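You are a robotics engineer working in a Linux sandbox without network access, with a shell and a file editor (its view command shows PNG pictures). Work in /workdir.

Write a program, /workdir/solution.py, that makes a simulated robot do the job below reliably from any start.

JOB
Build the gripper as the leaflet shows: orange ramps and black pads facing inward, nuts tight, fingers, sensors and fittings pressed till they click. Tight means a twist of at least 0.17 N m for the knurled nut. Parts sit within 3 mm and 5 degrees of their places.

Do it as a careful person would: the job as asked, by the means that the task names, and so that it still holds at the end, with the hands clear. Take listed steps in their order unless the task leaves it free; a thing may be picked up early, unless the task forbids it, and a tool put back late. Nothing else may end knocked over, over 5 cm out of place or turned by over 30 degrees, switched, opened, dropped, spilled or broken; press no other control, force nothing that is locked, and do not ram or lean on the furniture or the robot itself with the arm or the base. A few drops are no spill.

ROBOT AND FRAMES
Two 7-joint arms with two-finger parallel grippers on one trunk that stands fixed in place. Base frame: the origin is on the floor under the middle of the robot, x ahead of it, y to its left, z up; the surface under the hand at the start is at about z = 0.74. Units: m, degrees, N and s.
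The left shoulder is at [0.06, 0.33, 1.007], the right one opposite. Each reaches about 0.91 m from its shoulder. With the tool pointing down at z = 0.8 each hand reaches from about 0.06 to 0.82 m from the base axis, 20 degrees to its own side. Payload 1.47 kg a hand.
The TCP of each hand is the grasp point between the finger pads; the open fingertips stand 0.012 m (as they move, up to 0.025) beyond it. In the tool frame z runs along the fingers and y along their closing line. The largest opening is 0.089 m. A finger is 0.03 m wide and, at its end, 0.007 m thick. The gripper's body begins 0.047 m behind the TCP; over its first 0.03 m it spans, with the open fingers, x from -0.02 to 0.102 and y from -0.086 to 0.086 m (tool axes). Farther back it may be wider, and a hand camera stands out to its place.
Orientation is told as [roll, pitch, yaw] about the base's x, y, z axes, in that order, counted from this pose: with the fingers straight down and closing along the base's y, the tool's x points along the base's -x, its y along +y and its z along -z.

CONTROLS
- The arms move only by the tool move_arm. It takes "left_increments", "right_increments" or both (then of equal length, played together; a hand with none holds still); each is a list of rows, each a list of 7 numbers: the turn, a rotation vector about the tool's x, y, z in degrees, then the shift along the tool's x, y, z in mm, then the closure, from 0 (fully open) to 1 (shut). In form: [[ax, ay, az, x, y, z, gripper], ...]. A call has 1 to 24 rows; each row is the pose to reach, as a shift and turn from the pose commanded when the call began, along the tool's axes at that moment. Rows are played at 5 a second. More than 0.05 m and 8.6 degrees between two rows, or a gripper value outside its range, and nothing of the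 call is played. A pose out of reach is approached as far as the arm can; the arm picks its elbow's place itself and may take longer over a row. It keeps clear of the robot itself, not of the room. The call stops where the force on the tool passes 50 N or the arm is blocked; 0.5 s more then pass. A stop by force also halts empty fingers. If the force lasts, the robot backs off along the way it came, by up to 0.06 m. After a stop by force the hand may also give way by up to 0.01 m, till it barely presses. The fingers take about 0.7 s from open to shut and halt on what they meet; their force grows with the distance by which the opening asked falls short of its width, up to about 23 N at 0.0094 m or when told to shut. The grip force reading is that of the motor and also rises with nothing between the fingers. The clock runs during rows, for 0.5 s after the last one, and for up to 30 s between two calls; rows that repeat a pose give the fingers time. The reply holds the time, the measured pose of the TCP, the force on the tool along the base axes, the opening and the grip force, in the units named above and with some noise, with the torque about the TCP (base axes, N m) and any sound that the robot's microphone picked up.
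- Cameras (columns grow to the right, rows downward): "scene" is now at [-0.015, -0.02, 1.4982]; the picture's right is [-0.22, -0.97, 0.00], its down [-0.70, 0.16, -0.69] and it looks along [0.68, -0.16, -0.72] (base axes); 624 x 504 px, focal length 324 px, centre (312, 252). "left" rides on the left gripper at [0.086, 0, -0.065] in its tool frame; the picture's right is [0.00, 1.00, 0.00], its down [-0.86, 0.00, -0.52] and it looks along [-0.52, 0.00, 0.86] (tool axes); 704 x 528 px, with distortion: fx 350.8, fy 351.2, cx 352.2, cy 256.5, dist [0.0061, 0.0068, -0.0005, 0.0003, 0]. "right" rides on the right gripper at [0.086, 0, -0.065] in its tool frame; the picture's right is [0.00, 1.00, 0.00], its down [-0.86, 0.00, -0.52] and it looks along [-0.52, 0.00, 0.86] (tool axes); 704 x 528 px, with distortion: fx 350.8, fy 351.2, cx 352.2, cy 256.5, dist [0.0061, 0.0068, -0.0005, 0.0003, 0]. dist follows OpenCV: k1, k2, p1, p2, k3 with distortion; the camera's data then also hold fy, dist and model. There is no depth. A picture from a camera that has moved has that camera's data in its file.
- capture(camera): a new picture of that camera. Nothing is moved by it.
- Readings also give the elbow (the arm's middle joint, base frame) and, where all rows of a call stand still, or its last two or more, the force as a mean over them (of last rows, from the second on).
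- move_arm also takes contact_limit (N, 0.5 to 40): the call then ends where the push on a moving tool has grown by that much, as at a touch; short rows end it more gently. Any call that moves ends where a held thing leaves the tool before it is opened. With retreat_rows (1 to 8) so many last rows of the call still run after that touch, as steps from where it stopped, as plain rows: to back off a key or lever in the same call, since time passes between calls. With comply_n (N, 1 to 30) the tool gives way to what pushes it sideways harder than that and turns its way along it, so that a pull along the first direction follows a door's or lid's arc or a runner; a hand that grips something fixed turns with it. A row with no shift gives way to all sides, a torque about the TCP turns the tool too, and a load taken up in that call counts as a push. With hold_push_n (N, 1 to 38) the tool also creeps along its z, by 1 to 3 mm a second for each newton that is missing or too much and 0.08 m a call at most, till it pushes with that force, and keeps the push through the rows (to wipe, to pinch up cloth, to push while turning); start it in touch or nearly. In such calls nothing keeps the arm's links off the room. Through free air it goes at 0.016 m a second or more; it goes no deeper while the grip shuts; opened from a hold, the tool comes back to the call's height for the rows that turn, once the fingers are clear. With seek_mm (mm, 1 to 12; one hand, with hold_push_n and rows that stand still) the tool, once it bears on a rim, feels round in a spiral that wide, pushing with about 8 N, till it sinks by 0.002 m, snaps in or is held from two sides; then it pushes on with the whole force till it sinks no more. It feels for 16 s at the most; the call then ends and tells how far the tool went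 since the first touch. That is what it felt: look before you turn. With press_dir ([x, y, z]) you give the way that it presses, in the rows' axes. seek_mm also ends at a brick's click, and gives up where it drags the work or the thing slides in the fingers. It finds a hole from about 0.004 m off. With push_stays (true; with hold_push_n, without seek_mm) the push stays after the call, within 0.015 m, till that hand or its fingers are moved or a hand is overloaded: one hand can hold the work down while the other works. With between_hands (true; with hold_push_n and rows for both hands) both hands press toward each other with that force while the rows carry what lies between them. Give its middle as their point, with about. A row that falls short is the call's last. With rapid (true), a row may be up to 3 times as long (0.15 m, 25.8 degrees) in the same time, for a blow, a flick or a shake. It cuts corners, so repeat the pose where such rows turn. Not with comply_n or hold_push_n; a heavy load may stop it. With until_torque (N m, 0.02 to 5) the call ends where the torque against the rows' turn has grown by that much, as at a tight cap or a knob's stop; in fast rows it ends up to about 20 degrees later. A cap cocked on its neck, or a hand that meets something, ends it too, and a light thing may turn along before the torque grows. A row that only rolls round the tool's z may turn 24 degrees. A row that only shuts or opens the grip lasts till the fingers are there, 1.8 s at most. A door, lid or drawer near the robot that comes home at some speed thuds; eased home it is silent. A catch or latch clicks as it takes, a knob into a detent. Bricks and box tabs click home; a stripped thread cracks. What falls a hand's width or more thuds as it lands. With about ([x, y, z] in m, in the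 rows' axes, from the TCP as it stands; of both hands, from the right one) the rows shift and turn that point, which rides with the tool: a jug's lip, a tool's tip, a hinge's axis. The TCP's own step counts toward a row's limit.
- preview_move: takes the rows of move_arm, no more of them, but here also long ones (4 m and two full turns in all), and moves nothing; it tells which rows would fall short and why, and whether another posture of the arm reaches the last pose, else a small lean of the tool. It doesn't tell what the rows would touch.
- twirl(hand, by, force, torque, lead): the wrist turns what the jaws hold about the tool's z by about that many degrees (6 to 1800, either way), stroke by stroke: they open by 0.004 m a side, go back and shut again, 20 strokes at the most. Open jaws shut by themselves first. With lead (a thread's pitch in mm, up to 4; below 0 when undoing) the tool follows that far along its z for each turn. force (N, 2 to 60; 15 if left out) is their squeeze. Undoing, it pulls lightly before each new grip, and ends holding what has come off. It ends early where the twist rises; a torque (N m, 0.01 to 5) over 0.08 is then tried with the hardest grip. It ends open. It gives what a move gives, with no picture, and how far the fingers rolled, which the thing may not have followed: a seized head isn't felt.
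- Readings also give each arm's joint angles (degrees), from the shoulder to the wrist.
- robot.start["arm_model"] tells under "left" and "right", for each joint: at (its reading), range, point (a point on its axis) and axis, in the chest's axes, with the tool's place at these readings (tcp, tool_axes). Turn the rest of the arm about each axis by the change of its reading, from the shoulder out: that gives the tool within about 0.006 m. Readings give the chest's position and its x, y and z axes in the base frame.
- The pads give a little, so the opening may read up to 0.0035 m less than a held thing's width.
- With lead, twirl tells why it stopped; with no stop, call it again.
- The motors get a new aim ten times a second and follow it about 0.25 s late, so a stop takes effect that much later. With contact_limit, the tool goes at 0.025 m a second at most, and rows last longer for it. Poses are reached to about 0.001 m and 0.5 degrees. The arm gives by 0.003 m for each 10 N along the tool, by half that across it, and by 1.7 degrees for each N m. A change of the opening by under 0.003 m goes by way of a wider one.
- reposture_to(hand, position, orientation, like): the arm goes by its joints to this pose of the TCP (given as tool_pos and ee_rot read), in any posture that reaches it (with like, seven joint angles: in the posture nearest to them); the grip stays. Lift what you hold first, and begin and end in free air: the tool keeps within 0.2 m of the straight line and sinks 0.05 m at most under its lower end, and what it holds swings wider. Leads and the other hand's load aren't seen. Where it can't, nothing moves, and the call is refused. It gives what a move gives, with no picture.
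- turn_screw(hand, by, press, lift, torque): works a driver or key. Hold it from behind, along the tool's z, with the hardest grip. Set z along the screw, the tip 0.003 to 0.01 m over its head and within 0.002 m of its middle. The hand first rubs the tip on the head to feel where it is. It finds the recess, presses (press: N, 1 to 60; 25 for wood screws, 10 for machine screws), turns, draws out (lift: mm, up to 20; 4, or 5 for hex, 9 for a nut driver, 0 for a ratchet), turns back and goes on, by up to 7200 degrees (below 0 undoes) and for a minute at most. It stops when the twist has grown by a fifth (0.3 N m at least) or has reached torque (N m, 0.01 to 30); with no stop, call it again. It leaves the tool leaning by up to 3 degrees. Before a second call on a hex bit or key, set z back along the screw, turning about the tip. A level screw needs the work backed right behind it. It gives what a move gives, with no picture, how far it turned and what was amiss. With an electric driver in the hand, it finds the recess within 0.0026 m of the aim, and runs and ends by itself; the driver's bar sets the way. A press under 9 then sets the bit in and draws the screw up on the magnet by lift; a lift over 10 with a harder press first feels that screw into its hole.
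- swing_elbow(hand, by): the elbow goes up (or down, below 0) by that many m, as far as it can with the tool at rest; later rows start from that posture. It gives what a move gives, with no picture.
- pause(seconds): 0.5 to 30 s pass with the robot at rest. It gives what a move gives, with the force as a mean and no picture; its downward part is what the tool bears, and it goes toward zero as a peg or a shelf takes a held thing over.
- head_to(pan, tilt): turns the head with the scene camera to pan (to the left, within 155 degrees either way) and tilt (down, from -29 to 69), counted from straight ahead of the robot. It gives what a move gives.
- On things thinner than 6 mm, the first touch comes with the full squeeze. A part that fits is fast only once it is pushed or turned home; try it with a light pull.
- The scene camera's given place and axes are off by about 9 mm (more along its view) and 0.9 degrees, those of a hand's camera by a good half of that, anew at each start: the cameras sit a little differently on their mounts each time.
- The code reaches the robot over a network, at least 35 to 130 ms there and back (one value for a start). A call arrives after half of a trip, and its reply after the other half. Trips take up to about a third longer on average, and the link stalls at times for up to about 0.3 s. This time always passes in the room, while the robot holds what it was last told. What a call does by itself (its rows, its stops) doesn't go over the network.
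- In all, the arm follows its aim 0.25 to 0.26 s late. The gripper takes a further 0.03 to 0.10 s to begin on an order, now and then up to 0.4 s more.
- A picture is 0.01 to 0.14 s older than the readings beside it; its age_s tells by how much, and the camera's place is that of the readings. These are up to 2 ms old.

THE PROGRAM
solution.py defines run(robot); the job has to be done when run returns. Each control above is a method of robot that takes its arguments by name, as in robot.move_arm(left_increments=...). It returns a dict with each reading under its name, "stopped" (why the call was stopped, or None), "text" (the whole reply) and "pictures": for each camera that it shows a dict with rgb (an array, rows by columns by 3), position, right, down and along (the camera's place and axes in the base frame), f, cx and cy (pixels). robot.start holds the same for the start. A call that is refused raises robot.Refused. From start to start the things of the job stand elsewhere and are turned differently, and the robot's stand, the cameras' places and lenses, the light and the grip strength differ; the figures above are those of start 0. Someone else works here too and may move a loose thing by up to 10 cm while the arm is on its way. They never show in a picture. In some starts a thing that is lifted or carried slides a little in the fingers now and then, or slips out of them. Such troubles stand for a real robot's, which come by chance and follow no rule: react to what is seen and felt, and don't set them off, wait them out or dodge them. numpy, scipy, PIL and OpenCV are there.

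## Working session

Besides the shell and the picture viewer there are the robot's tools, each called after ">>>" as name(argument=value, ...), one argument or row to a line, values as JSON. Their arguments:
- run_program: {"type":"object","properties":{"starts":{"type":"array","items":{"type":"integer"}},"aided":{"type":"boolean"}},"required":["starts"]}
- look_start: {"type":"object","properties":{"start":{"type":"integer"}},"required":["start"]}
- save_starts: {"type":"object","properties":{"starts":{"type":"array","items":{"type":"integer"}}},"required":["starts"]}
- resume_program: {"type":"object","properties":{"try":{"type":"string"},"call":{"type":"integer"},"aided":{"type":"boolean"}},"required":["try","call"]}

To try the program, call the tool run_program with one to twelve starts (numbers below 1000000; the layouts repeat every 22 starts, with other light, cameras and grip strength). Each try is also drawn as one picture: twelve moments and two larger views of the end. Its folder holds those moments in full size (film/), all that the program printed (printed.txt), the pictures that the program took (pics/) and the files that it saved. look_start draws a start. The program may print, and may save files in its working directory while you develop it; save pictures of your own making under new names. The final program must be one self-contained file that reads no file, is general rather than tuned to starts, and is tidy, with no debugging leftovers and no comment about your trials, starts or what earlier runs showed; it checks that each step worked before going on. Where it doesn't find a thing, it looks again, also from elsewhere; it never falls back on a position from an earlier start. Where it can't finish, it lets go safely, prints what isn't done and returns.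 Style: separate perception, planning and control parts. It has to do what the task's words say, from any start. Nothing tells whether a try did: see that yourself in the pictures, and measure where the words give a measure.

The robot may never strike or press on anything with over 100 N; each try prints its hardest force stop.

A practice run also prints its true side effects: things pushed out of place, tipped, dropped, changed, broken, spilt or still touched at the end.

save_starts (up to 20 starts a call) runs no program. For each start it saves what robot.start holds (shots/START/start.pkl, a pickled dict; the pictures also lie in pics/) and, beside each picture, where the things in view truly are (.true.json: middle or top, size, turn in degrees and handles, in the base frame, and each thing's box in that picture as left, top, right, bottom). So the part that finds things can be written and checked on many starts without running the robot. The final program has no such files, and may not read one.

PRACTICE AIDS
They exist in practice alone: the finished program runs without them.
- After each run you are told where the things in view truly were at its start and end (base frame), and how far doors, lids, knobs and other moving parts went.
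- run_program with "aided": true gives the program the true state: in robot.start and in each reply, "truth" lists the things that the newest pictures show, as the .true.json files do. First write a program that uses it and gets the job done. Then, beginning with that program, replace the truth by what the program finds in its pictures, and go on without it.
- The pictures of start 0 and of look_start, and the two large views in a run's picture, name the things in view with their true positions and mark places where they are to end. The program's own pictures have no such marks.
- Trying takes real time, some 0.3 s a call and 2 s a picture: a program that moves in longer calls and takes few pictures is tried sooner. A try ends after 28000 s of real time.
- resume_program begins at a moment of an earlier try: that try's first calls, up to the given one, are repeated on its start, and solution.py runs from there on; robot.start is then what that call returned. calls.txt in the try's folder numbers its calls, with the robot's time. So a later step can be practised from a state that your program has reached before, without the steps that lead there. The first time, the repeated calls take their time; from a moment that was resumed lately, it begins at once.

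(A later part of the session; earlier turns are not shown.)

```bash
cd /workdir; cat src/c_models.py
```

```text
# ======================================================================================================================
# Models of the kit and of the hand
# ======================================================================================================================

STUD_Y, JAW_Y, FITTING_Y, SENSOR_Y, SOCKET_X = 76.0, 32.0, 19.0, 56.0, -40.0
DECK, LEDGE, BAR_LEVEL, BAR_TOP, STUD_TOP = 52.0, 44.0, 68.0, 74.0, 86.0
FULL_OPENING = 88.9


def body_shape():
    """The gripper body. Its origin is on the table under the piston; the sockets' ledge lies toward -x."""
    solids = [box((-64.5, 44.5), both(60), (0, 10.5)), drum(32, (10.5, 24), "black", x=-10),
              box(both(22), both(88), (24, DECK), "black"), box((-54, -22), both(72), (24, LEDGE), "black"),
              drum(13.8, (DECK, 57))]
    marks = [circle_mark(13.82, 57, brighter_outside=-1)]
    for side in (-1, 1):
        pocket, socket = side * JAW_Y + np.array(both(17.76)), side * SENSOR_Y + np.array(both(10.4))
        across = SOCKET_X + np.array(both(9.44))
        marks += rectangle_marks(both(13.46), pocket, 57, 2.5, -1) + rectangle_marks(across, socket, 51, 2.5, -1)
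        marks.append(circle_mark(9.57, 51, SOCKET_X, side * FITTING_Y, brighter_outside=-1))
        solids += [box(both(13.46), pocket, (DECK, 57)), box(across, socket, (LEDGE, 51)),
                   drum(9.57, (LEDGE, 51), x=SOCKET_X, y=side * FITTING_Y), drum(3, (DECK, STUD_TOP), y=side * STUD_Y)]
    return Shape(solids, marks, outlined=[])


def leaflet_shape(foot, y_low, y_high, floor):
    """The room that a leaflet on its stand may take: it rises from its foot and leans back."""
    side = ((foot, floor), (foot + 130, floor + 290), (foot + 250, floor + 290), (foot + 250, floor))
    return Shape([Solid([(x, y, z) for x, z in side for y in (y_low, y_high)])], outlined=[])


def piston_shape():
    return Shape([drum(11, (0, 14), "brass"), drum(5, (14, 22.8), "brass")])


def jaw_shape():
    """The ramp points along +x."""
    ramp = box((14, 19.6), both(6), (8, 16), "orange")
    tip = Solid(np.vstack([rectangle_points(both(6), both(6), 35), rectangle_points(both(4.35), both(4.35), 37)]))
    return Shape([box(both(14), both(10), (0, 16)), box(both(6), both(6), (16, 35)), tip, ramp])


def bush_shape():
    return Shape([drum(8, (0, 16), "yellow")], [circle_mark(3.33, z, brighter_outside=1) for z in (0, 16)])


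def bar_shape():
    """Its length lies along y."""
    marks = [circle_mark(6.2, 6)]
    for side in (-1, 1):
        marks += [circle_mark(3.65, 6, y=side * STUD_Y)] + rectangle_marks(both(7.7), side * JAW_Y + np.array(both(7.7)), 6)
    return Shape([box(both(18), both(88), (0, 6), "blue")], marks, spacing=4)


def nut_shape():
    return Shape([drum(7, (0, 5)), drum(12.5, (5, 16))], [circle_mark(3.25, 16)])


def fitting_shape(colour):
    solids = [drum(6, (0, 7.5)), drum(7.9, (7.5, 21.4), colour), drum(6.7, (21.4, 26), colour)]
    return Shape(solids, [circle_mark(2.85, 26, brighter_outside=1)], outlined=solids[1:])


def sensor_shape():
    """Its wider side lies along y."""
    return Shape([box(both(6), both(7), (0, 27.5), "green"), drum(2.9, (27.5, 28), "yellow")])


def finger_shape():
    """The pad looks along +x."""
    blade = Solid([(x, y, z) for x, z in ((-11, 21.5), (11, 21.5), (11, 52), (2.4, 52)) for y in both(9)], "white")
    return Shape([box(both(11), both(11), (0, 21.5), "white"), blade, box((11, 13), both(8), (32, 51), "black")])


@dataclass(frozen=True)
class Pinch:
    """Two opposite faces to hold a part by. `axis` is their bearing in the part's frame; None on a round part."""
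    axis: float | None
    width: float
    breadth: float
    low: float
    high: float
    tips: float | None = None  # height of the fingertips for fitting the part; None if it can't be fitted so


@dataclass(frozen=True, eq=False)
class Kind:
    name: str
    shape: Shape
    symmetry: int  # how many turns about its axis look alike; 0 for a round part
    pinches: tuple
    count: int

    def rests(self):
        """The poses in which it can rest on a table, with its middle over the origin; upright comes first."""
        faces = Solid(self.shape.points).planes
        downs = {0: (-Z, X, Z), 1: (-Z, X, -X, Y, -Y, Z), 2: (-Z, X, Y, Z)}[self.symmetry]
        rests = []
        for down in downs:
            room = -(faces[:, :3] @ self.shape.mass_centre + faces[:, 3]) / np.maximum(faces[:, :3] @ down, 1e-6)
            normal = faces[room.argmin(), :3] if self.symmetry or down[2] else unit(faces[room.argmin(), :3] * (1, 0, 1))
            rotation = turn(lean_of(-normal), -1) if normal[2] < 0.99 else turn(X, 180)
            middle, low = rotation @ self.shape.middle, (self.shape.points @ rotation[2]).min()
            rests.append(frame((-middle[0], -middle[1], -low), rotation))
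        return rests


PISTON = Kind("piston", piston_shape(), 0, (Pinch(None, 22, 0, 0, 14, 6.5), Pinch(None, 10, 0, 14, 22.5)), 1)
JAW = Kind("jaw", jaw_shape(), 1, (Pinch(90, 20, 28, 0, 16, 6.5), Pinch(90, 12, 12, 16, 35, 17.5),
                                   Pinch(0, 12, 12, 16, 35, 17.5)), 2)
BUSH = Kind("bush", bush_shape(), 0, (Pinch(None, 16, 0, 0, 16, 3.0),), 2)
BAR = Kind("guide bar", bar_shape(), 2, (Pinch(0, 36, 176, 0, 6, 1.0),), 1)
NUT = Kind("nut", nut_shape(), 0, (Pinch(None, 25, 0, 5, 16, 4.0),), 2)
BLUE_FITTING = Kind("blue fitting", fitting_shape("blue"), 0, (Pinch(None, 16, 0, 7.5, 21.4, 9.0),), 1)
RED_FITTING = Kind("red fitting", fitting_shape("red"), 0, BLUE_FITTING.pinches, 1)
SENSOR = Kind("sensor", sensor_shape(), 2, (Pinch(90, 14, 12, 0, 27.5, 9.0), Pinch(0, 12, 14, 0, 27.5, 9.0)), 2)
FINGER = Kind("finger", finger_shape(), 1, (Pinch(90, 22, 22, 0, 21.5, 3.0), Pinch(0, 22, 22, 0, 21.5)), 2)
KINDS = (PISTON, JAW, BUSH, BAR, NUT, BLUE_FITTING, RED_FITTING, SENSOR, FINGER)
BODY = body_shape()


@dataclass(frozen=True, eq=False)
class Seat:
    """Where a part belongs, in the body's frame."""
    name: str
    kind: Kind
    pose: np.ndarray
    depth: float  # the part first meets its counterpart this far above the seat
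    fixing: str = "lay"


def leaflet_steps():
    """The seats, step by step. Left is the body's +y side."""
    def pair(kind, x, y, z, depth, fixing="lay", facing=0):
        return [Seat(f"{name} {kind.name}", kind, frame((x, side * y, z), turn(Z, -facing * side)), depth, fixing)
                for name, side in (("left", 1), ("right", -1))]

    return [[Seat("piston", PISTON, frame((0, 0, DECK)), 5)],
            pair(JAW, 0, JAW_Y, DECK, 7, facing=90),
            pair(BUSH, 0, STUD_Y, DECK, STUD_TOP - DECK),
            [Seat("guide bar", BAR, frame((0, 0, BAR_LEVEL)), 21)],
            pair(NUT, 0, STUD_Y, BAR_TOP, STUD_TOP - BAR_TOP, "screw"),
            [Seat(kind.name, kind, frame((SOCKET_X, side * FITTING_Y, LEDGE)), 7, "click")
             for kind, side in ((BLUE_FITTING, 1), (RED_FITTING, -1))],
            pair(SENSOR, SOCKET_X, SENSOR_Y, LEDGE, 7, "click"),
            pair(FINGER, 0, JAW_Y, BAR_TOP, 15, "click", facing=90)]


def fingertip(opening):
    """How far the fingertips stand beyond the TCP: the fingers swing on links 55 mm long."""
    return np.sqrt(55.0 ** 2 - (opening / 2 - 9) ** 2) - 30.04


@functools.lru_cache(maxsize=None)
def hand_shape(opening):
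    """The gripper with its camera, in the tool's frame. The two pads come first."""
    tip, half = fingertip(opening), opening / 2
    pad = [(x, y, z) for y in (half, half + 7) for x, z in
           ((-15, tip - 38), (15, tip - 38), (-15, tip - 2), (15, tip - 2), (-13, tip), (13, tip))]
    back = box(both(10), (half + 6, half + 13), (tip - 45, tip - 8)).points
    links = [(x, y, z) for x in both(13) for y, z in
             ((half + 1, tip - 38), (half + 16, tip - 38), (half + 28, tip - 55), (max(half + 42, 55), -60), (10, -50), (10, -68))]
    solids = [Solid(np.array(points) * (1, side, 1), "black") for points in (pad, back, links) for side in (-1, 1)]
    palm = Solid(np.vstack([rectangle_points(both(25), both(54), -47), rectangle_points(both(38), both(54), -120)]))
    solids += [palm, box((25, 110), both(22), (-100, -52)), box((-57, -25), both(16), (-125, -76)), drum(50, (-290, -120))]
    return Shape(solids, outlined=[])
```

```bash
cd /workdir; cat src/d_vision.py src/e_body.py
```

```text
# ======================================================================================================================
# Perception: pictures and edge fitting
# ======================================================================================================================


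@dataclass(eq=False)
class Mount:
    """Where a hand camera sits, in the tool's frame, and how it sees the table's colour."""
    seat: np.ndarray
    table_tint: np.ndarray = None
    table_brightness: float = 0.0


def stated_pose(picture):
    axes = Rotation.from_matrix(np.array([picture[key] for key in ("right", "down", "along")]).T).as_matrix()
    return frame(1000 * np.asarray(picture["position"]), axes)


class View:
    """A hand camera's picture, with the pose and the opening of that hand."""

    def __init__(self, picture, mount, tool, opening):
        self.rgb, self.mount, self.tool = picture["rgb"], mount, tool
        self.hand = hand_shape(round(opening))
        self.focal = np.array([picture["f"], picture.get("fy", picture["f"])])
        self.centre = np.array([picture["cx"], picture["cy"]])
        self.distortion = np.asarray(picture.get("dist", np.zeros(5)), float)
        self.size = np.array(self.rgb.shape[1::-1])
        self.tones = cv2.GaussianBlur(self.rgb.astype(np.float32), (0, 0), 0.7)
        self.open_sight = np.ones(self.rgb.shape[:2], np.uint8)
        for solid in self.hand.solids[:6]:
            self.paint(self.open_sight, solid, inverse(mount.seat), 0)
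        self.open_sight = cv2.erode(self.open_sight, np.ones((5, 5), np.uint8)) > 0

    @property
    def pose(self):
        return self.tool @ self.mount.seat

    @property
    def eye(self):
        return self.pose[:3, 3]

    def paint(self, canvas, solid, relative, value, corner=(0, 0)):
        """Fills the solid's silhouette; `relative` is its pose in the camera's axes."""
        pixels = (self.pixels(carry(relative, solid.points)) - corner) * 16
        cv2.fillConvexPoly(canvas, cv2.convexHull(pixels.round().astype(np.int32)), value, cv2.LINE_8, 4)

    def shows(self, pixels, border=3):
        """Which pixels lie in the picture and aren't covered by the hand's own fingers."""
        columns, rows = pixels[..., 0], pixels[..., 1]
        inside = (columns > border) & (rows > border) & (columns < self.size[0] - 1 - border) & (rows < self.size[1] - 1 - border)
        return inside & sample(self.open_sight, pixels)

    def sees(self, points):
        local = carry(inverse(self.pose), points)
        return (local[:, 2] > 20) & self.shows(self.pixels(local))

    def pixels(self, points):
        """Projects points that are given in the camera's axes."""
        x, y = (np.clip(points[:, i] / np.maximum(points[:, 2], 1.0), -3, 3) for i in (0, 1))
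        k1, k2, p1, p2, k3 = self.distortion
        r = np.minimum(x * x + y * y, 2.5)
        radial = 1 + r * (k1 + r * (k2 + r * k3))
        bent = np.c_[x * radial + 2 * p1 * x * y + p2 * (r + 2 * x * x), y * radial + 2 * p2 * x * y + p1 * (r + 2 * y * y)]
        return bent * self.focal + self.centre

    def project(self, points):
        return self.pixels(carry(inverse(self.pose), np.reshape(points, (-1, 3))))

    def rays(self, pixels):
        matrix = np.array([[self.focal[0], 0, self.centre[0]], [0, self.focal[1], self.centre[1]], [0, 0, 1]])
        flat = cv2.undistortPoints(np.asarray(pixels, float).reshape(-1, 1, 2), matrix, self.distortion).reshape(-1, 2)
        return np.c_[flat, np.ones(len(flat))] @ self.pose[:3, :3].T

    def on_level(self, pixels, z):
        """The points at height z that these pixels show."""
        eye, rays = self.eye, self.rays(pixels)
        return eye + rays * ((z - eye[2]) / np.minimum(rays[:, 2], -0.05))[:, None]


def sample(image, pixels):
    """The image's values at the nearest pixels."""
    columns, rows = (np.clip(np.rint(pixels[..., i]).astype(int), 0, image.shape[1 - i] - 1) for i in (0, 1))
    return image[rows, columns]


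@dataclass
class Outline:
    """The visible edge samples of a shape in one view."""
    points: np.ndarray
    pixels: np.ndarray
    normals: np.ndarray
    signs: np.ndarray


def outline(view, shape, relative, blockers=()):
    """`relative` is the shape's pose in the camera's axes; blockers are (shape, pose in the base frame)."""
    samples = shape.edges(inverse(relative)[:3, 3])
    local = carry(relative, samples[:, :3])
    pixels = view.pixels(local)
    tangents = view.pixels(carry(relative, samples[:, :3] + samples[:, 3:6])) - pixels
    keep = view.shows(pixels) & (local[:, 2] > 20)
    keep &= np.linalg.norm(tangents, axis=1) * local[:, 2] > 0.25 * view.focal[0]
    for blocker, pose in blockers:
        into = inverse(pose) @ view.pose
        keep[keep] = ~blocker.hides(carry(into, local[keep]), into[:3, 3], -0.5)
    samples, pixels, normals = samples[keep], pixels[keep], unit(tangents[keep])[:, ::-1] * (1, -1)
    toward_bright = view.pixels(carry(relative, samples[:, :3] + samples[:, 6:])) - pixels
    return Outline(samples[:, :3], pixels, normals, np.sign((toward_bright * normals).sum(axis=1).round(4)))


def find_edges(view, line, reach):
    """For each sample, the offset along its normal of the likeliest edge within reach (px), and its strength."""
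    if not len(line.pixels):
        return np.zeros(0), np.zeros(0)
    steps = np.arange(-np.ceil(reach) - 1.5, np.ceil(reach) + 1.6, 0.5)
    across = line.pixels[:, None] + steps[:, None] * line.normals[:, None]
    along = line.normals[:, None, ::-1] * (1, -1)
    profile = sum(cv2.remap(view.tones, (across + k * along).astype(np.float32), None, cv2.INTER_CUBIC,
                            borderMode=cv2.BORDER_REPLICATE) for k in (-1, 0, 1)) / 3
    slope = profile[:, 2:] - profile[:, :-2]
    grey = slope.mean(axis=2)
    power = np.sqrt(grey ** 2 + 4 * ((slope - grey[..., None]) ** 2).sum(axis=2))
    power = np.where(line.signs[:, None] * grey < 0, 0, power)
    level = profile.mean(axis=(1, 2))[:, None] + 25
    before, here, after = power[:, :-2], power[:, 1:-1], power[:, 2:]
    offsets = steps[2:-2] + 0.25 * (after - before) / np.maximum(2 * here - before - after, 1e-3)
    strength = np.where((here >= before) & (here > after), here / level, 0)
    appeal = np.sqrt(strength) * np.exp(-0.5 * (np.clip(offsets, -50, 50) / reach) ** 2)
    rows, best = np.arange(len(here)), appeal.argmax(axis=1)
    strength = strength[rows, best]
    return np.where(strength > 0, offsets[rows, best], 0), strength


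def trust(strength):
    return np.clip((strength - 0.015) / 0.06, 0, 1)


def fit_edges(shape, views, relative, spread, blockers=(), reaches=(4, 3, 2, 1.5, 1.2)):
    """Finds the parameters x for which the shape, at relative(x, view), lies on the pictures' edges.

    `spread` tells how far each parameter may be from zero. Returns x, its covariance and the share of the
    visible edges that was found.
    """
    spread = np.asarray(spread, float)
    x, support, normal = np.zeros(len(spread)), 0.0, np.diag(spread ** -2.0)
    for reach in reaches:
        slopes, misses, weights = [], [], []
        for view in views:
            line = outline(view, shape, relative(x, view), blockers)
            offsets, strength = find_edges(view, line, reach)
            moved = [view.pixels(carry(relative(x + 0.01 * e, view), line.points)) - line.pixels for e in np.eye(len(x))]
            slopes.append(100 * (np.array(moved) * line.normals).sum(axis=2).T)
            misses.append(offsets)
            weights.append(trust(strength))
        slopes, misses, weights = np.vstack(slopes), np.concatenate(misses), np.concatenate(weights)
        if not len(misses):
            break
        step = np.zeros(len(x))
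        for scale in reach * np.array([1.0, 0.6, 0.4, 0.3, 0.3]):
            robust = weights / (1 + ((misses - slopes @ step) / scale) ** 2) / 1.5
            normal = slopes.T @ (robust[:, None] * slopes) + np.diag(spread ** -2.0)
            step = np.linalg.solve(normal, slopes.T @ (robust * misses) - x / spread ** 2)
        x = x + step
        support = float(np.mean(weights * (np.abs(misses - slopes @ step) < 1.0)))
    return x, np.linalg.inv(normal), support



def edge_support(shape, pose, views, blockers=()):
    """The share of the shape's visible edges that the pictures show at this pose."""
    found = [np.zeros(0)]
    for view in views:
        offsets, strength = find_edges(view, outline(view, shape, inverse(view.pose) @ pose, blockers), 1.5)
        found.append(trust(strength) * (np.abs(offsets) < 1.2))
    found = np.concatenate(found)
    return found.sum() / max(len(found), 20)


# ======================================================================================================================
# Perception: the body and the cameras
# ======================================================================================================================


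def rim_template(yaw, cell):
    """The body from above: bright rims on black, without its mean."""
    fine, reach = 4, int(100 / cell)
    picture, area = (np.zeros((fine * (2 * reach + 1),) * 2, np.float32) for _ in range(2))

    def plan(points):
        return np.rint(fine * ((points @ turn(Z, yaw).T)[:, 1::-1] / cell + reach + 0.5) - 0.5).astype(np.int32)

    for solid in BODY.solids[2:4]:
        cv2.fillConvexPoly(area, cv2.convexHull(plan(solid.points)), 1)
    for solid in BODY.solids[4:]:
        if solid.points[:, 2].max() < BAR_LEVEL:
            hull = cv2.convexHull(plan(solid.points))
            filled = cv2.fillConvexPoly(np.zeros_like(area), hull, 1)
            picture += filled * cv2.polylines(np.zeros_like(area), [hull], True, 1, int(5.5 * fine / cell))
    picture, area = (cv2.resize(image, None, fx=1 / fine, fy=1 / fine, interpolation=cv2.INTER_AREA) for image in (picture, area))
    return cv2.GaussianBlur(picture, (0, 0), 1.0), (area > 0.5).astype(np.float32)


def upright_step(step):
    """A step of x, y, z and yaw as one of all six."""
    return np.r_[step[:3], 0, 0, step[3]]


def find_body(view, table, near=None, cell=2.0):
    """Searches one picture for the rims of the body. Returns its pose and the share of the rims' edges found there."""
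    if near is None:
        xs, ys, yaws = np.arange(250, 1000, cell), np.arange(-550, 550, cell), range(0, 360, 5)
    else:
        xs, ys, yaws = *(near[i, 3] + np.arange(-124, 124, cell) for i in (0, 1)), [bearing(near[:, 0])]
    grid = np.stack([*np.meshgrid(xs, ys, indexing="ij"), np.full((len(xs), len(ys)), table + 54)], axis=-1)
    pixels = view.project(grid).reshape(len(xs), len(ys), 2)
    grey = np.log(cv2.remap(view.tones.mean(axis=2), pixels.astype(np.float32), None, cv2.INTER_LINEAR) + 12)
    ridges = np.where(view.shows(pixels), grey - cv2.GaussianBlur(grey, (0, 0), 3), 0).astype(np.float32)
    guesses = []
    for yaw in yaws:
        picture, area = rim_template(yaw, cell)
        kernel = (picture - cv2.GaussianBlur(picture, (0, 0), 3)) * area
        energy = cv2.filter2D(ridges ** 2, -1, area) + 0.01 * area.sum()
        match = cv2.filter2D(ridges, -1, kernel) / np.sqrt(energy * (kernel ** 2).sum())
        i, j = np.unravel_index(match.argmax(), match.shape)
        guesses.append((match[i, j], xs[i], ys[j], yaw))
    fits = []
    for (_, x, y, yaw), flip in itertools.product(sorted(guesses, reverse=True)[:3], (0, 180) if near is None else (0,)):
        guess = frame((x, y, table), turn(Z, yaw + flip))
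        step, _, support = fit_edges(BODY, [view], lambda p, v: inverse(v.pose) @ nudged(guess, upright_step(p)),
                                     (5, 5, 8, 3), reaches=(5, 4, 3, 3, 2, 1.5, 1.2))
        pose = nudged(guess, upright_step(step))
        fits.append((support * len(outline(view, BODY, inverse(view.pose) @ pose).pixels) / len(BODY.samples), pose))
    support, pose = max(fits, key=lambda fit: fit[0])
    return pose, support


def calibrate(views, body):
    """Finds the body's pose and the cameras' true seats together, from pictures of the body all round.

    Returns the body's pose, and for each mount how many of its pictures agree with the result.
    """
    mounts = list(dict.fromkeys(view.mount for view in views))
    spread = np.r_[20, 20, 10, 3, np.tile((4, 4, 8, 1, 1, 1), len(mounts))]
    sightings = [(view, *find_body(view, body[2, 3], near=body)) for view in views]
    sightings = [(view, inverse(view.pose) @ pose) for view, pose, support in sightings if support > 0.4]

    def seat(x, mount):
        at = 4 + 6 * mounts.index(mount)
        return mount.seat @ nudged(np.eye(4), x[at:at + 6])

    def relative(x, view):
        return inverse(view.tool @ seat(x, view.mount)) @ nudged(body, upright_step(x))

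    def misses(x):
        points = BODY.samples[::12, :3]
        return np.concatenate([(view.pixels(carry(relative(x, view), points)) - view.pixels(carry(seen, points))).ravel()
                               for view, seen in sightings] + [x / spread])

    rough = least_squares(misses, np.zeros(len(spread)), loss="soft_l1").x
    fine = rough + fit_edges(BODY, views, lambda x, view: relative(rough + x, view), spread, reaches=(3, 2, 1.5, 1.2, 1.2))[0]
    body = nudged(body, upright_step(fine))
    for mount in mounts:
        mount.seat = seat(fine, mount)
    agreeing = [view.mount for view in views if edge_support(BODY, body, [view]) > 0.5]
    return body, {mount: agreeing.count(mount) for mount in mounts}
```

```bash
cd /workdir; cat src/f_parts.py
```

```text
# ======================================================================================================================
# Perception: the loose parts
# ======================================================================================================================

UNKNOWN, TABLE, GREY, DARK, RED, ORANGE, YELLOW, GREEN, BLUE = range(9)
HUES = {RED: (-18, 30), ORANGE: (-48, -18), YELLOW: (-105, -48), GREEN: (-180, -105), BLUE: (90, 165)}
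REACH_PX = 48
NEUTRAL_TINT = np.array([0.13, 0.08])

# How well each pixel label speaks for a surface of a model. Steel flanks mirror the table.
REWARDS = {colour: np.array([0] + [rewards.get(label, -0.8) for label in range(1, 9)], np.float32) for colour, rewards in {
    "steel": {GREY: 1, TABLE: -0.35, DARK: -0.3}, "white": {GREY: 1, DARK: -0.5}, "black": {DARK: 2, GREY: -0.2},
    "red": {RED: 1, ORANGE: 0.5, DARK: 0}, "orange": {ORANGE: 3, RED: 2, YELLOW: 0.5, GREY: -0.2, TABLE: -0.5},
    "yellow": {YELLOW: 1, DARK: 0}, "brass": {YELLOW: 1, DARK: 0, GREY: 0}, "green": {GREEN: 1, YELLOW: 0, DARK: 0},
    "blue": {BLUE: 1, DARK: 0}}.items()}
MAIN_LABEL = {PISTON: YELLOW, BUSH: YELLOW, JAW: GREY, NUT: GREY, FINGER: GREY, BAR: BLUE, BLUE_FITTING: BLUE,
              RED_FITTING: RED, SENSOR: GREEN}


@dataclass(eq=False)
class Part:
    kind: Kind
    pose: np.ndarray

    @property
    def middle(self):
        return carry(self.pose, self.kind.shape.middle)

    @property
    def thing(self):
        return self.kind.shape, self.pose


CELL = 2.5


def table_grid(body, cell=CELL):
    """Points of the table top round the body, in rows of equal x."""
    xs, ys = body[0, 3] + np.arange(-330, 330, cell), body[1, 3] + np.arange(-460, 460, cell)
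    return np.stack([*np.meshgrid(xs, ys, indexing="ij"), np.full((len(xs), len(ys)), body[2, 3])], axis=-1)


def log_colours(tones):
    """The tint (red and blue against green) and the brightness, both as logarithms."""
    logs = np.log(tones + 6)
    return logs[..., [0, 2]] - logs[..., 1:2], logs.max(axis=-1)


def table_colour(views, body):
    """The commonest tint of the table round the body in one camera's pictures, and its brightness."""
    points = table_grid(body, 6.0).reshape(-1, 3)
    points = points[(np.abs(points - body[:3, 3]) < (190, 250, 1)).all(axis=1)]
    tints, brightness = log_colours(np.vstack([sample(view.tones, view.project(points[view.sees(points)])) for view in views]))
    tint = np.median(tints, axis=0)
    for width in (0.1, 0.05, 0.03):
        alike = np.linalg.norm(tints - tint, axis=1) < width
        tint = np.median(tints[alike], axis=0)
    return tint, np.median(brightness[alike])


def label_pixels(view):
    tint, brightness = log_colours(view.tones)
    tint, brightness = tint - view.mount.table_tint, brightness - view.mount.table_brightness
    strength, hue = np.linalg.norm(tint, axis=-1), np.degrees(np.arctan2(tint[..., 1], tint[..., 0]))
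    labels = np.where(tint @ NEUTRAL_TINT > 0.4 * NEUTRAL_TINT @ NEUTRAL_TINT, GREY, TABLE).astype(np.uint8)
    labels[brightness < np.where(labels == GREY, -1.15, -1.3)] = DARK
    for label, (low, high) in HUES.items():
        labels[(hue >= low) & (hue < high) & (strength > (0.3 if label in (RED, ORANGE) else 0.22))] = label
    labels[~view.open_sight] = UNKNOWN
    return labels


class Evidence:
    """The labelled pixels of some pictures, less those that known things explain."""

    def __init__(self, views, known=()):
        self.labels, self.known = {view: label_pixels(view) for view in views}, []
        for thing in known:
            self.explain(*thing)

    def explain(self, shape, pose):
        self.known.append((shape, pose))
        for view, labels in self.labels.items():
            relative = inverse(view.pose) @ pose
            for colour in {solid.colour for solid in shape.solids}:
                area = np.zeros_like(labels)
                for solid in shape.solids:
                    if solid.colour == colour and carry(relative, solid.points)[:, 2].min() > 5:
                        view.paint(area, solid, relative, 1)
                expected = REWARDS[colour] > 0
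                expected[[TABLE, GREY, DARK]] = True
                labels[(area > 0) & expected[labels]] = UNKNOWN
                expected[TABLE] = False
                labels[(cv2.dilate(area, np.ones((5, 5), np.uint8)) > 0) & expected[labels]] = UNKNOWN

    def confine(self, ground):
        """Drops the grey of whatever lies beyond the table's free top: floor, leaflets, other furniture."""
        for view, labels in self.labels.items():
            pixels = np.mgrid[1.5:view.size[1]:4, 1.5:view.size[0]:4][::-1].reshape(2, -1).T
            beyond = ~ground.holds(view.on_level(pixels, ground.z), 2).reshape(-(-view.size[1] // 4), -1)
            beyond = cv2.resize(beyond.astype(np.uint8), tuple(view.size), interpolation=cv2.INTER_NEAREST) > 0
            labels[beyond & (labels <= DARK)] = UNKNOWN

    def votes(self, points):
        """For each point, how many pictures show each label there."""
        flat = points.reshape(-1, 3)
        counts = np.zeros((len(flat), 9), np.float32)
        for view, labels in self.labels.items():
            seen = np.flatnonzero(view.sees(flat))
            counts[seen, sample(labels, view.project(flat[seen]))] += 1
        return counts.reshape(*points.shape[:-1], 9)

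    def best_views(self, point, count=7):
        shown = [view for view, labels in self.labels.items()
                 if view.sees(point[None])[0] and sample(labels, view.project(point))[0] != UNKNOWN]
        return sorted(shown, key=lambda view: np.linalg.norm(view.eye - point))[:count]

    def match(self, kind, pose, views, shifts=np.zeros((1, 3))):
        """For each shift of the part: its silhouettes' reward in mm², and how well they fit (1 at best)."""
        reward, spill, area = np.zeros((3, len(shifts)))
        middle = carry(pose, kind.shape.middle)
        for view in views:
            relative = inverse(view.pose) @ pose
            local = carry(relative, kind.shape.points)
            if local[:, 2].min() < 20:
                continue
            pixels, scale = view.pixels(local), carry(relative, kind.shape.middle)[2] / view.focal[0]
            corner, rim = np.floor(pixels.min(axis=0)).astype(int) - 12, 2 * int(min(3 / scale, 8) + 1.5) + 1
            canvas = np.zeros(np.ceil(pixels.max(axis=0) - corner + 12).astype(int)[::-1], np.uint8)
            solids = kind.shape.far_to_near(inverse(relative)[:3, 3])
            for number, solid in enumerate(solids):
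                view.paint(canvas, solid, relative, 2 + number, corner)
            inner, outer = (cv2.dilate(canvas, np.ones((size, size), np.uint8)) > 0 for size in (3, rim))
            canvas[outer & ~inner] = 1
            stride = 1 + int(np.sqrt(canvas.size / 2500))
            rows, columns = np.nonzero(canvas[::stride, ::stride])
            left, top = corner - REACH_PX
            patch = cv2.warpAffine(self.labels[view], np.array([[1.0, 0, -left], [0, 1, -top]]),
                                   tuple(np.array(canvas.shape[::-1]) + 2 * REACH_PX), flags=cv2.INTER_NEAREST)
            moves = np.clip(np.rint(view.project(middle + shifts) - view.project(middle)).astype(int) + REACH_PX, 0, 2 * REACH_PX)
            labels = patch.ravel()[(moves @ (1, patch.shape[1]))[:, None] + stride * (rows * patch.shape[1] + columns)]
            cases = labels + 9 * canvas[rows * stride, columns * stride] + 64 * np.arange(len(shifts))[:, None]
            areas = np.bincount(cases.ravel(), minlength=64 * len(shifts)).reshape(-1, 64) * (scale * stride) ** 2
            inside = areas[:, 18:18 + 9 * len(solids)]
            reward += inside @ np.concatenate([REWARDS[solid.colour] for solid in solids])
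            area += inside.sum(axis=1) - inside[:, UNKNOWN::9].sum(axis=1)
            spill += areas[:, 9 + MAIN_LABEL[kind]]
        return reward - 0.5 * spill, (reward - 1.5 * spill) / np.maximum(area, 100)


class Ground:
    """A map of the table round the body: where its top is, and the leaflets that lean at the back."""

    def __init__(self, evidence, body):
        self.grid, self.z = table_grid(body), body[2, 3]
        votes = evidence.votes(self.grid)
        green = (votes[..., TABLE] > 0.3 * votes[..., 1:].sum(axis=-1)).astype(np.uint8)
        green = cv2.morphologyEx(green, cv2.MORPH_OPEN, np.ones((3, 3), np.uint8))
        _, regions, stats, _ = cv2.connectedComponentsWithStats(green, connectivity=4)
        green = (regions == 1 + stats[1:, cv2.CC_STAT_AREA].argmax()).astype(np.uint8)
        top = cv2.fillConvexPoly(np.zeros_like(green), cv2.convexHull(cv2.findNonZero(green)), 1)
        columns = top.mean(axis=0) > 0.3
        behind = (self.grid[..., 0] > body[0, 3] + 100) & columns & (green == 0)
        behind = cv2.morphologyEx(behind.astype(np.uint8), cv2.MORPH_OPEN, np.ones((21, 21), np.uint8))
        count, regions, stats, _ = cv2.connectedComponentsWithStats(behind, connectivity=4)
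        self.leaflets = []
        for number in range(1, count):
            region = regions == number
            front = int(np.percentile(region.argmax(axis=0)[region.any(axis=0)], 30))
            foot = self.grid[min(front + 6, len(top) - 1), region[min(front + 6, len(top) - 1)]]
            if len(foot) and stats[number, cv2.CC_STAT_TOP] + stats[number, cv2.CC_STAT_HEIGHT] == len(top):
                self.leaflets.append(leaflet_shape(self.grid[front, 0, 0] - CELL, foot[:, 1].min(), foot[:, 1].max(), self.z))
                top[front:] &= ~region[front:]
        self.inset = cv2.distanceTransform(np.pad(top, 1), cv2.DIST_L2, 3)[1:-1, 1:-1] * CELL

    def holds(self, points, margin=0.0):
        """Which points lie over the table's top, at least so far from its edge."""
        return sample(self.inset, (points - self.grid[0, 0])[..., 1::-1] / CELL) > max(margin, CELL)

    def clutter(self, evidence, things):
        """Points of whatever else stands on the table: places through which no picture shows its top."""
        points, found = self.grid[self.holds(self.grid, 8)], [np.zeros((0, 3))]
        for height in (4, 9, 14, 20, 28, 36, 44, 52, 60):
            votes = evidence.votes(points + height * Z)
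            solid = votes[:, TABLE + 1:].sum(axis=1)
            points = points[(solid >= 2) & (votes[:, TABLE] < 0.15 * solid)]
            found.append(points + height * Z)
        found = np.vstack(found)
        return found[np.min([shape.distance(carry(inverse(pose), found)) for shape, pose in things], axis=0) > 3]


def refined(kind, pose, views, blockers=(), loose=False):
    """The pose fitted to the pictures' edges: along the table, or, if loose, in all six ways."""
    middle = carry(pose, kind.shape.middle)
    about, rest = frame(middle), frame(-middle) @ pose
    spread = (4, 4, 4, 8, 8, 8) if loose else (3, 3, 0.01, 0.01, 0.01, 10)
    step = fit_edges(kind.shape, views, lambda x, view: inverse(view.pose) @ nudged(about, x) @ rest, spread, blockers)[0]
    return nudged(about, step) @ rest


def guesses(kind, spot, upright):
    """Rough poses of a part whose middle is over a spot of the table."""
    if kind is BAR:
        lying = [frame(lift * Z, turn(Y, tilt)) @ kind.rests[0] for lift, tilt in ((0, 0), (7, 0), (14, 0), (9, 30), (9, -30))]
        return [frame(spot, turn(Z, yaw)) @ rest for rest in lying for yaw in range(0, 180, 4)] if upright else []
    rests = kind.rests[:1] if upright else kind.rests[1:]
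    return [frame(spot, turn(Z, yaw)) @ rest for rest in rests
            for yaw in (range(0, 360, 15) if abs(rest[2, 2]) < 0.9 else range(0, 360 // kind.symmetry, 15) if kind.symmetry else (0,))]


def identify(evidence, spot, kinds, leeway=8.0):
    """The part that best explains the pictures near a spot of the table, with how well it does. None if none does."""
    views = evidence.best_views(spot + 8 * Z)
    steps = np.linspace(-leeway, leeway, 9)
    shifts = np.array([(x, y, 0) for x in steps for y in steps])
    found = []
    for upright in (True, False):
        for kind in kinds if views else ():
            ranked = []
            for pose in guesses(kind, spot, upright):
                rewards = evidence.match(kind, pose, views[:4], shifts)[0]
                ranked.append((rewards.max(), shifted(pose, shifts[rewards.argmax()])))
            for reward, pose in sorted(ranked, key=lambda entry: -entry[0])[:3]:
                if reward > 0:
                    for _ in range(3 if kind is BAR else 1):
                        pose = refined(kind, pose, views, evidence.known, loose=kind is BAR)
                    found.append((likeness(evidence, kind, pose, views) - (0 if upright else 0.08), Part(kind, pose)))
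        if found and max(score for score, _ in found) > SURE:
            break
    return max(found, key=lambda entry: entry[0], default=(0.0, None))


def likeness(evidence, kind, pose, views):
    """How well the pictures show this part, by colours and edges; about 1 at best."""
    return (min(evidence.match(kind, pose, views)[1][0], 1.0) + edge_support(kind.shape, pose, views, evidence.known)) / 2


SURE, LIKELY = 0.7, 0.5


def colour_spots(evidence, points):
    """Places in a piece of the table's grid where the pictures agree on a part's colour, with the kinds that may be there."""
    spots = []
    for height in (4, 9, 15):
        votes = evidence.votes(points + height * Z)
        seen = votes[..., 1:].sum(axis=-1)
        for label, share in [(label, 0.75) for label in set(MAIN_LABEL.values())] + [(GREY, 0.5)]:
            agreed = (votes[..., label] >= 2) & (votes[..., label] > share * seen)
            _, _, stats, centres = cv2.connectedComponentsWithStats(agreed.astype(np.uint8))
            for area, (column, row) in zip(stats[1:, cv2.CC_STAT_AREA] * CELL ** 2, centres[1:]):
                kinds = [kind for kind in KINDS if MAIN_LABEL[kind] == label and
                         (2500 < area < 9000 if kind is BAR else 50 < area < 2500)]
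                if kinds:
                    spots.append((kinds != [BAR], -share, -area, points[0, 0] + CELL * np.array([row, column, 0]), kinds))
    distinct = []
    for *_, spot, kinds in sorted(spots, key=lambda entry: entry[:3]):
        if not any(np.linalg.norm(spot - other) < 7 and kinds == same for other, same in distinct):
            distinct.append((spot, kinds))
    return distinct


def find_parts(evidence, ground):
    """All loose parts that the pictures show on the table, with how well they show them; the clear ones first."""
    found = []
    for least in (SURE, LIKELY):
        for spot, kinds in colour_spots(evidence, ground.grid):
            taken = any(part.kind.shape.distance(carry(inverse(part.pose), spot + 9 * Z)) < 3 for _, part in found)
            if ground.holds(spot) and not taken:
                score, part = identify(evidence, spot, kinds)
                if score > least:
                    found.append((score, part))
                    evidence.explain(*part.thing)
    return found
```

```bash
cd /workdir; cat src/g_space.py src/i_control.py
```

```text
# ======================================================================================================================
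# Planning: reach, free space and routes
# ======================================================================================================================

ARM_LENGTH, WRIST_BACK, WRIST_ASIDE = 634.0, 247.0, 76.0
ROLL_MIDDLE, ROLL_RANGE = 157.0, 142.0
LEAFLET_SLOPE = 0.4  # how far the leaflet leans back for each mm of height, at the least


class Reach:
    """Which tool poses one arm can take, and which way round its wrist gets from one to the next."""

    def __init__(self, side, shoulder):
        self.sign, self.shoulder = (1 if side == "right" else -1), np.asarray(shoulder, float)

    def stretch(self, pose):
        """The distance from the shoulder to the wrist."""
        way = pose[:3, 3] - WRIST_BACK * pose[:3, 2] - self.shoulder
        along = way @ pose[:3, 2]
        return np.hypot(along, np.linalg.norm(way - along * pose[:3, 2]) - WRIST_ASIDE)

    def middle_yaw(self, pose):
        return bearing(pose[:3, 3] - WRIST_BACK * pose[:3, 2] - self.shoulder) - self.sign * ROLL_MIDDLE

    def roll(self, pose):
        """How far the last joint is from the middle of its range."""
        return self.sign * wrapped(self.middle_yaw(pose) - yaw_and_lean(pose[:3, :3])[0])

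    def allows(self, pose):
        return 200 < self.stretch(pose) < ARM_LENGTH and abs(self.roll(pose)) < ROLL_RANGE

    def between(self, a, b, step=40.0, roll=None):
        """Poses from a (left out) to b in even steps. `roll` is the last joint's reading at a, where known."""
        (yaw_a, lean_a), (yaw_b, lean_b) = yaw_and_lean(a[:3, :3]), yaw_and_lean(b[:3, :3])
        near_a = self.middle_yaw(a) - self.sign * (self.roll(a) if roll is None else roll)
        near_b = self.middle_yaw(b) - self.sign * self.roll(b)
        yaw_a, yaw_b = near_a + wrapped(yaw_a - near_a), near_b + wrapped(yaw_b - near_b)
        swing = abs(yaw_b - yaw_a) + np.linalg.norm(lean_b - lean_a)
        count = max(1, int(np.ceil(max(np.linalg.norm(b[:3, 3] - a[:3, 3]) / step, swing / 8.0))))
        return [frame(a[:3, 3] + s * (b[:3, 3] - a[:3, 3]), attitude(yaw_a + s * (yaw_b - yaw_a), lean_a + s * (lean_b - lean_a)))
                for s in np.arange(1, count + 1) / count]


class Space:
    """What a hand and its load must keep clear of: the table, the leaflet, known things and other clutter."""

    def __init__(self, floor, leaflet, things=(), clutter=np.zeros((0, 3))):
        self.floor, self.leaflet, self.things = floor, leaflet, list(things)
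        self.points = np.vstack([clutter] + [carry(pose, shape.wires) for shape, pose in self.things])
        self.top = self.points[:, 2].max(initial=floor)

    def headroom(self, shape, pose):
        return carry(pose, shape.points)[:, 2].min() - self.floor

    def gap(self, shape, pose, enough=15.0):
        """The shape's distance from everything but the table, up to `enough`."""
        corners = carry(pose, shape.points)
        gap = min(enough, (self.leaflet + LEAFLET_SLOPE * (corners[:, 2] - self.floor) - corners[:, 0]).min())
        low, high = corners.min(axis=0) - enough, corners.max(axis=0) + enough
        if low[2] > self.top:
            return gap
        near = carry(inverse(pose), self.points[((self.points > low) & (self.points < high)).all(axis=1)])
        if len(near):
            gap = min(gap, shape.distance(near).min())
        for other, place in self.things:
            local = carry(inverse(place), corners)
            local = local[np.linalg.norm(local - other.middle, axis=1) < other.radius + gap]
            if len(local):
                gap = min(gap, other.distance(local).min())
        return gap

    def clear(self, shapes, pose, margin):
        """`shapes` are (shape, its pose in the tool's frame)."""
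        return all(self.headroom(shape, pose @ held) >= margin and self.gap(shape, pose @ held, margin + 1) >= margin
                   for shape, held in shapes)


def route(reach, space, shapes, start, goal, roll=None, margin=14.0):
    """Waypoints from start to goal: straight if that is free, else over the lowest free level. None if there is none."""
    def free(waypoints):
        poses = reach.between(start, waypoints[0], 12, roll)
        for a, b in zip(waypoints, waypoints[1:]):
            poses += reach.between(a, b, 12)
        ends = [min(np.linalg.norm(pose[:2, 3] - end[:2, 3]) + gap_between(pose, end)[1] for end in (start, goal)) for pose in poses]
        return all(reach.stretch(pose) < ARM_LENGTH + 8 and space.clear(shapes, pose, min(margin, 2 + end / 2))
                   for pose, end in zip(poses, ends))

    if free([goal]):
        return [goal]
    for rise in (0, 25, 50, 80, 120):
        level = max(start[2, 3], goal[2, 3]) + rise
        for inward in (0, 40):
            above = [shifted(end, (level - end[2, 3]) * Z - inward * unit((end[:3, 3] - reach.shoulder) * (1, 1, 0)))
                     for end in (start, goal)]
            if free(above + [goal]):
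                return above + [goal]
    return None


SIGHT = unit((-0.42, 0, 0.91))  # a line of sight, in the tool's frame, that passes well clear of the fingers
CAMERA = np.array([86.0, 0.0, -65.0])


def viewpoints(reach, space, target, heading, slant, distance, opening=FULL_OPENING):
    """Tool poses that look at a point, the best first: along a bearing, slanting from the vertical by about so much."""
    options = itertools.product(range(-90, 91, 15), range(-5, 50, 5), (0, 25, 50, 90))
    for aside, tried, back in sorted(options, key=lambda o: abs(o[0]) / 2 + abs(o[1] - slant) + o[2] / 3):
        across = turn(Z, heading + aside) @ Y
        rotation = attitude(heading + aside, across * (angle_between(SIGHT, Z) - tried))
        pose = frame(target - rotation @ ((distance + back) * SIGHT + CAMERA), rotation)
        if reach.allows(pose) and space.clear([(hand_shape(round(opening)), np.eye(4))], pose, 15):
            yield pose


# ======================================================================================================================
# Control
# ======================================================================================================================

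ROWS_PER_CALL = 20


class Trouble(Exception):
    """A step didn't work out; the job may try it again."""


class Rig:
    """The robot with its latest readings."""

    def __init__(self, robot):
        self.robot, self.readings = robot, robot.start
        self.arms = [Arm(self, side) for side in ("left", "right")]

    def call(self, name, **arguments):
        try:
            self.readings = getattr(self.robot, name)(**arguments)
        except self.robot.Refused as refusal:
            raise Trouble(f"{name} was refused: {refusal}") from None
        return self.readings


class Arm:
    """One arm. Rows count from the commanded pose, which is followed here as `aim`."""

    def __init__(self, rig, side):
        self.rig, self.side = rig, side
        start = rig.robot.start
        shoulder = np.asarray(start["chest position"]) + start["arm_model"][side]["point"][0] @ np.asarray(start["chest axes"])
        self.reach = Reach(side, 1000 * shoulder)
        self.aim, self.arrivals, self.closure = self.pose, 1, 0.0
        self.mount = Mount(inverse(self.pose) @ stated_pose(start["pictures"][side]))

    def reading(self, name):
        return np.asarray(self.rig.readings[f"{self.side}_{name}"], float)

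    @property
    def pose(self):
        return frame(1000 * self.reading("tool_pos"), Rotation.from_euler("xyz", self.reading("ee_rot"), degrees=True).as_matrix() @ DOWN)

    @property
    def opening(self):
        return 1000 * float(self.reading("grip_width"))

    @property
    def roll(self):
        return float(self.reading("joint angles")[6])

    def rows(self, poses):
        steps = [inverse(self.aim) @ pose for pose in poses]
        return {f"{self.side}_increments": [np.r_[turn_vector(step[:3, :3]), step[:3, 3], self.closure].tolist() for step in steps]}

    def play(self, poses, **options):
        """Plays poses that lie a row apart. Returns whether a touch, as asked by contact_limit, ended them."""
        for first in range(0, len(poses), ROWS_PER_CALL):
            batch, began = poses[first:first + ROWS_PER_CALL], self.aim
            reply = self.rig.call("move_arm", **self.rows(batch), **options)
            if "on the row's line" in (reply["stopped"] or ""):
                line = [blend(a, b, share) for a, b in zip([began] + batch, batch) for share in np.linspace(0, 1, 16)]
                self.aim = min(line, key=lambda pose: gap_between(pose, self.pose)[0])
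                return True
            if reply["stopped"] or "out of reach" in reply["text"]:
                self.take_aim()
                raise Trouble(f"the {self.side} hand was held up: {reply['stopped'] or 'out of reach'}")
            self.aim = batch[-1]
        return False

    def take_aim(self):
        """Starts anew from the measured pose, after a call that left the commanded one unknown."""
        self.aim, self.arrivals = self.pose, 1

    def through(self, waypoints, step=40.0):
        poses, roll = [self.aim], self.roll
        for waypoint in waypoints:
            poses += self.reach.between(poses[-1], waypoint, step, roll)
            roll = None
        return poses[1:]

    def go(self, waypoints, step=40.0):
        """Moves through free air and comes to rest."""
        self.play(self.through(waypoints, step) + [waypoints[-1]] * 2)
        self.arrivals = min(self.arrivals + 1, 8)
        self.aim = blend(self.aim, self.pose, 1 / self.arrivals)

    def set_opening(self, opening):
        """Takes effect with the next rows."""
        self.closure = float(np.clip(1 - opening / FULL_OPENING, 0, 1))

    def look(self):
        picture = self.rig.robot.capture(camera=self.side)["pictures"][self.side]
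        return View(picture, self.mount, self.pose, self.opening)
```

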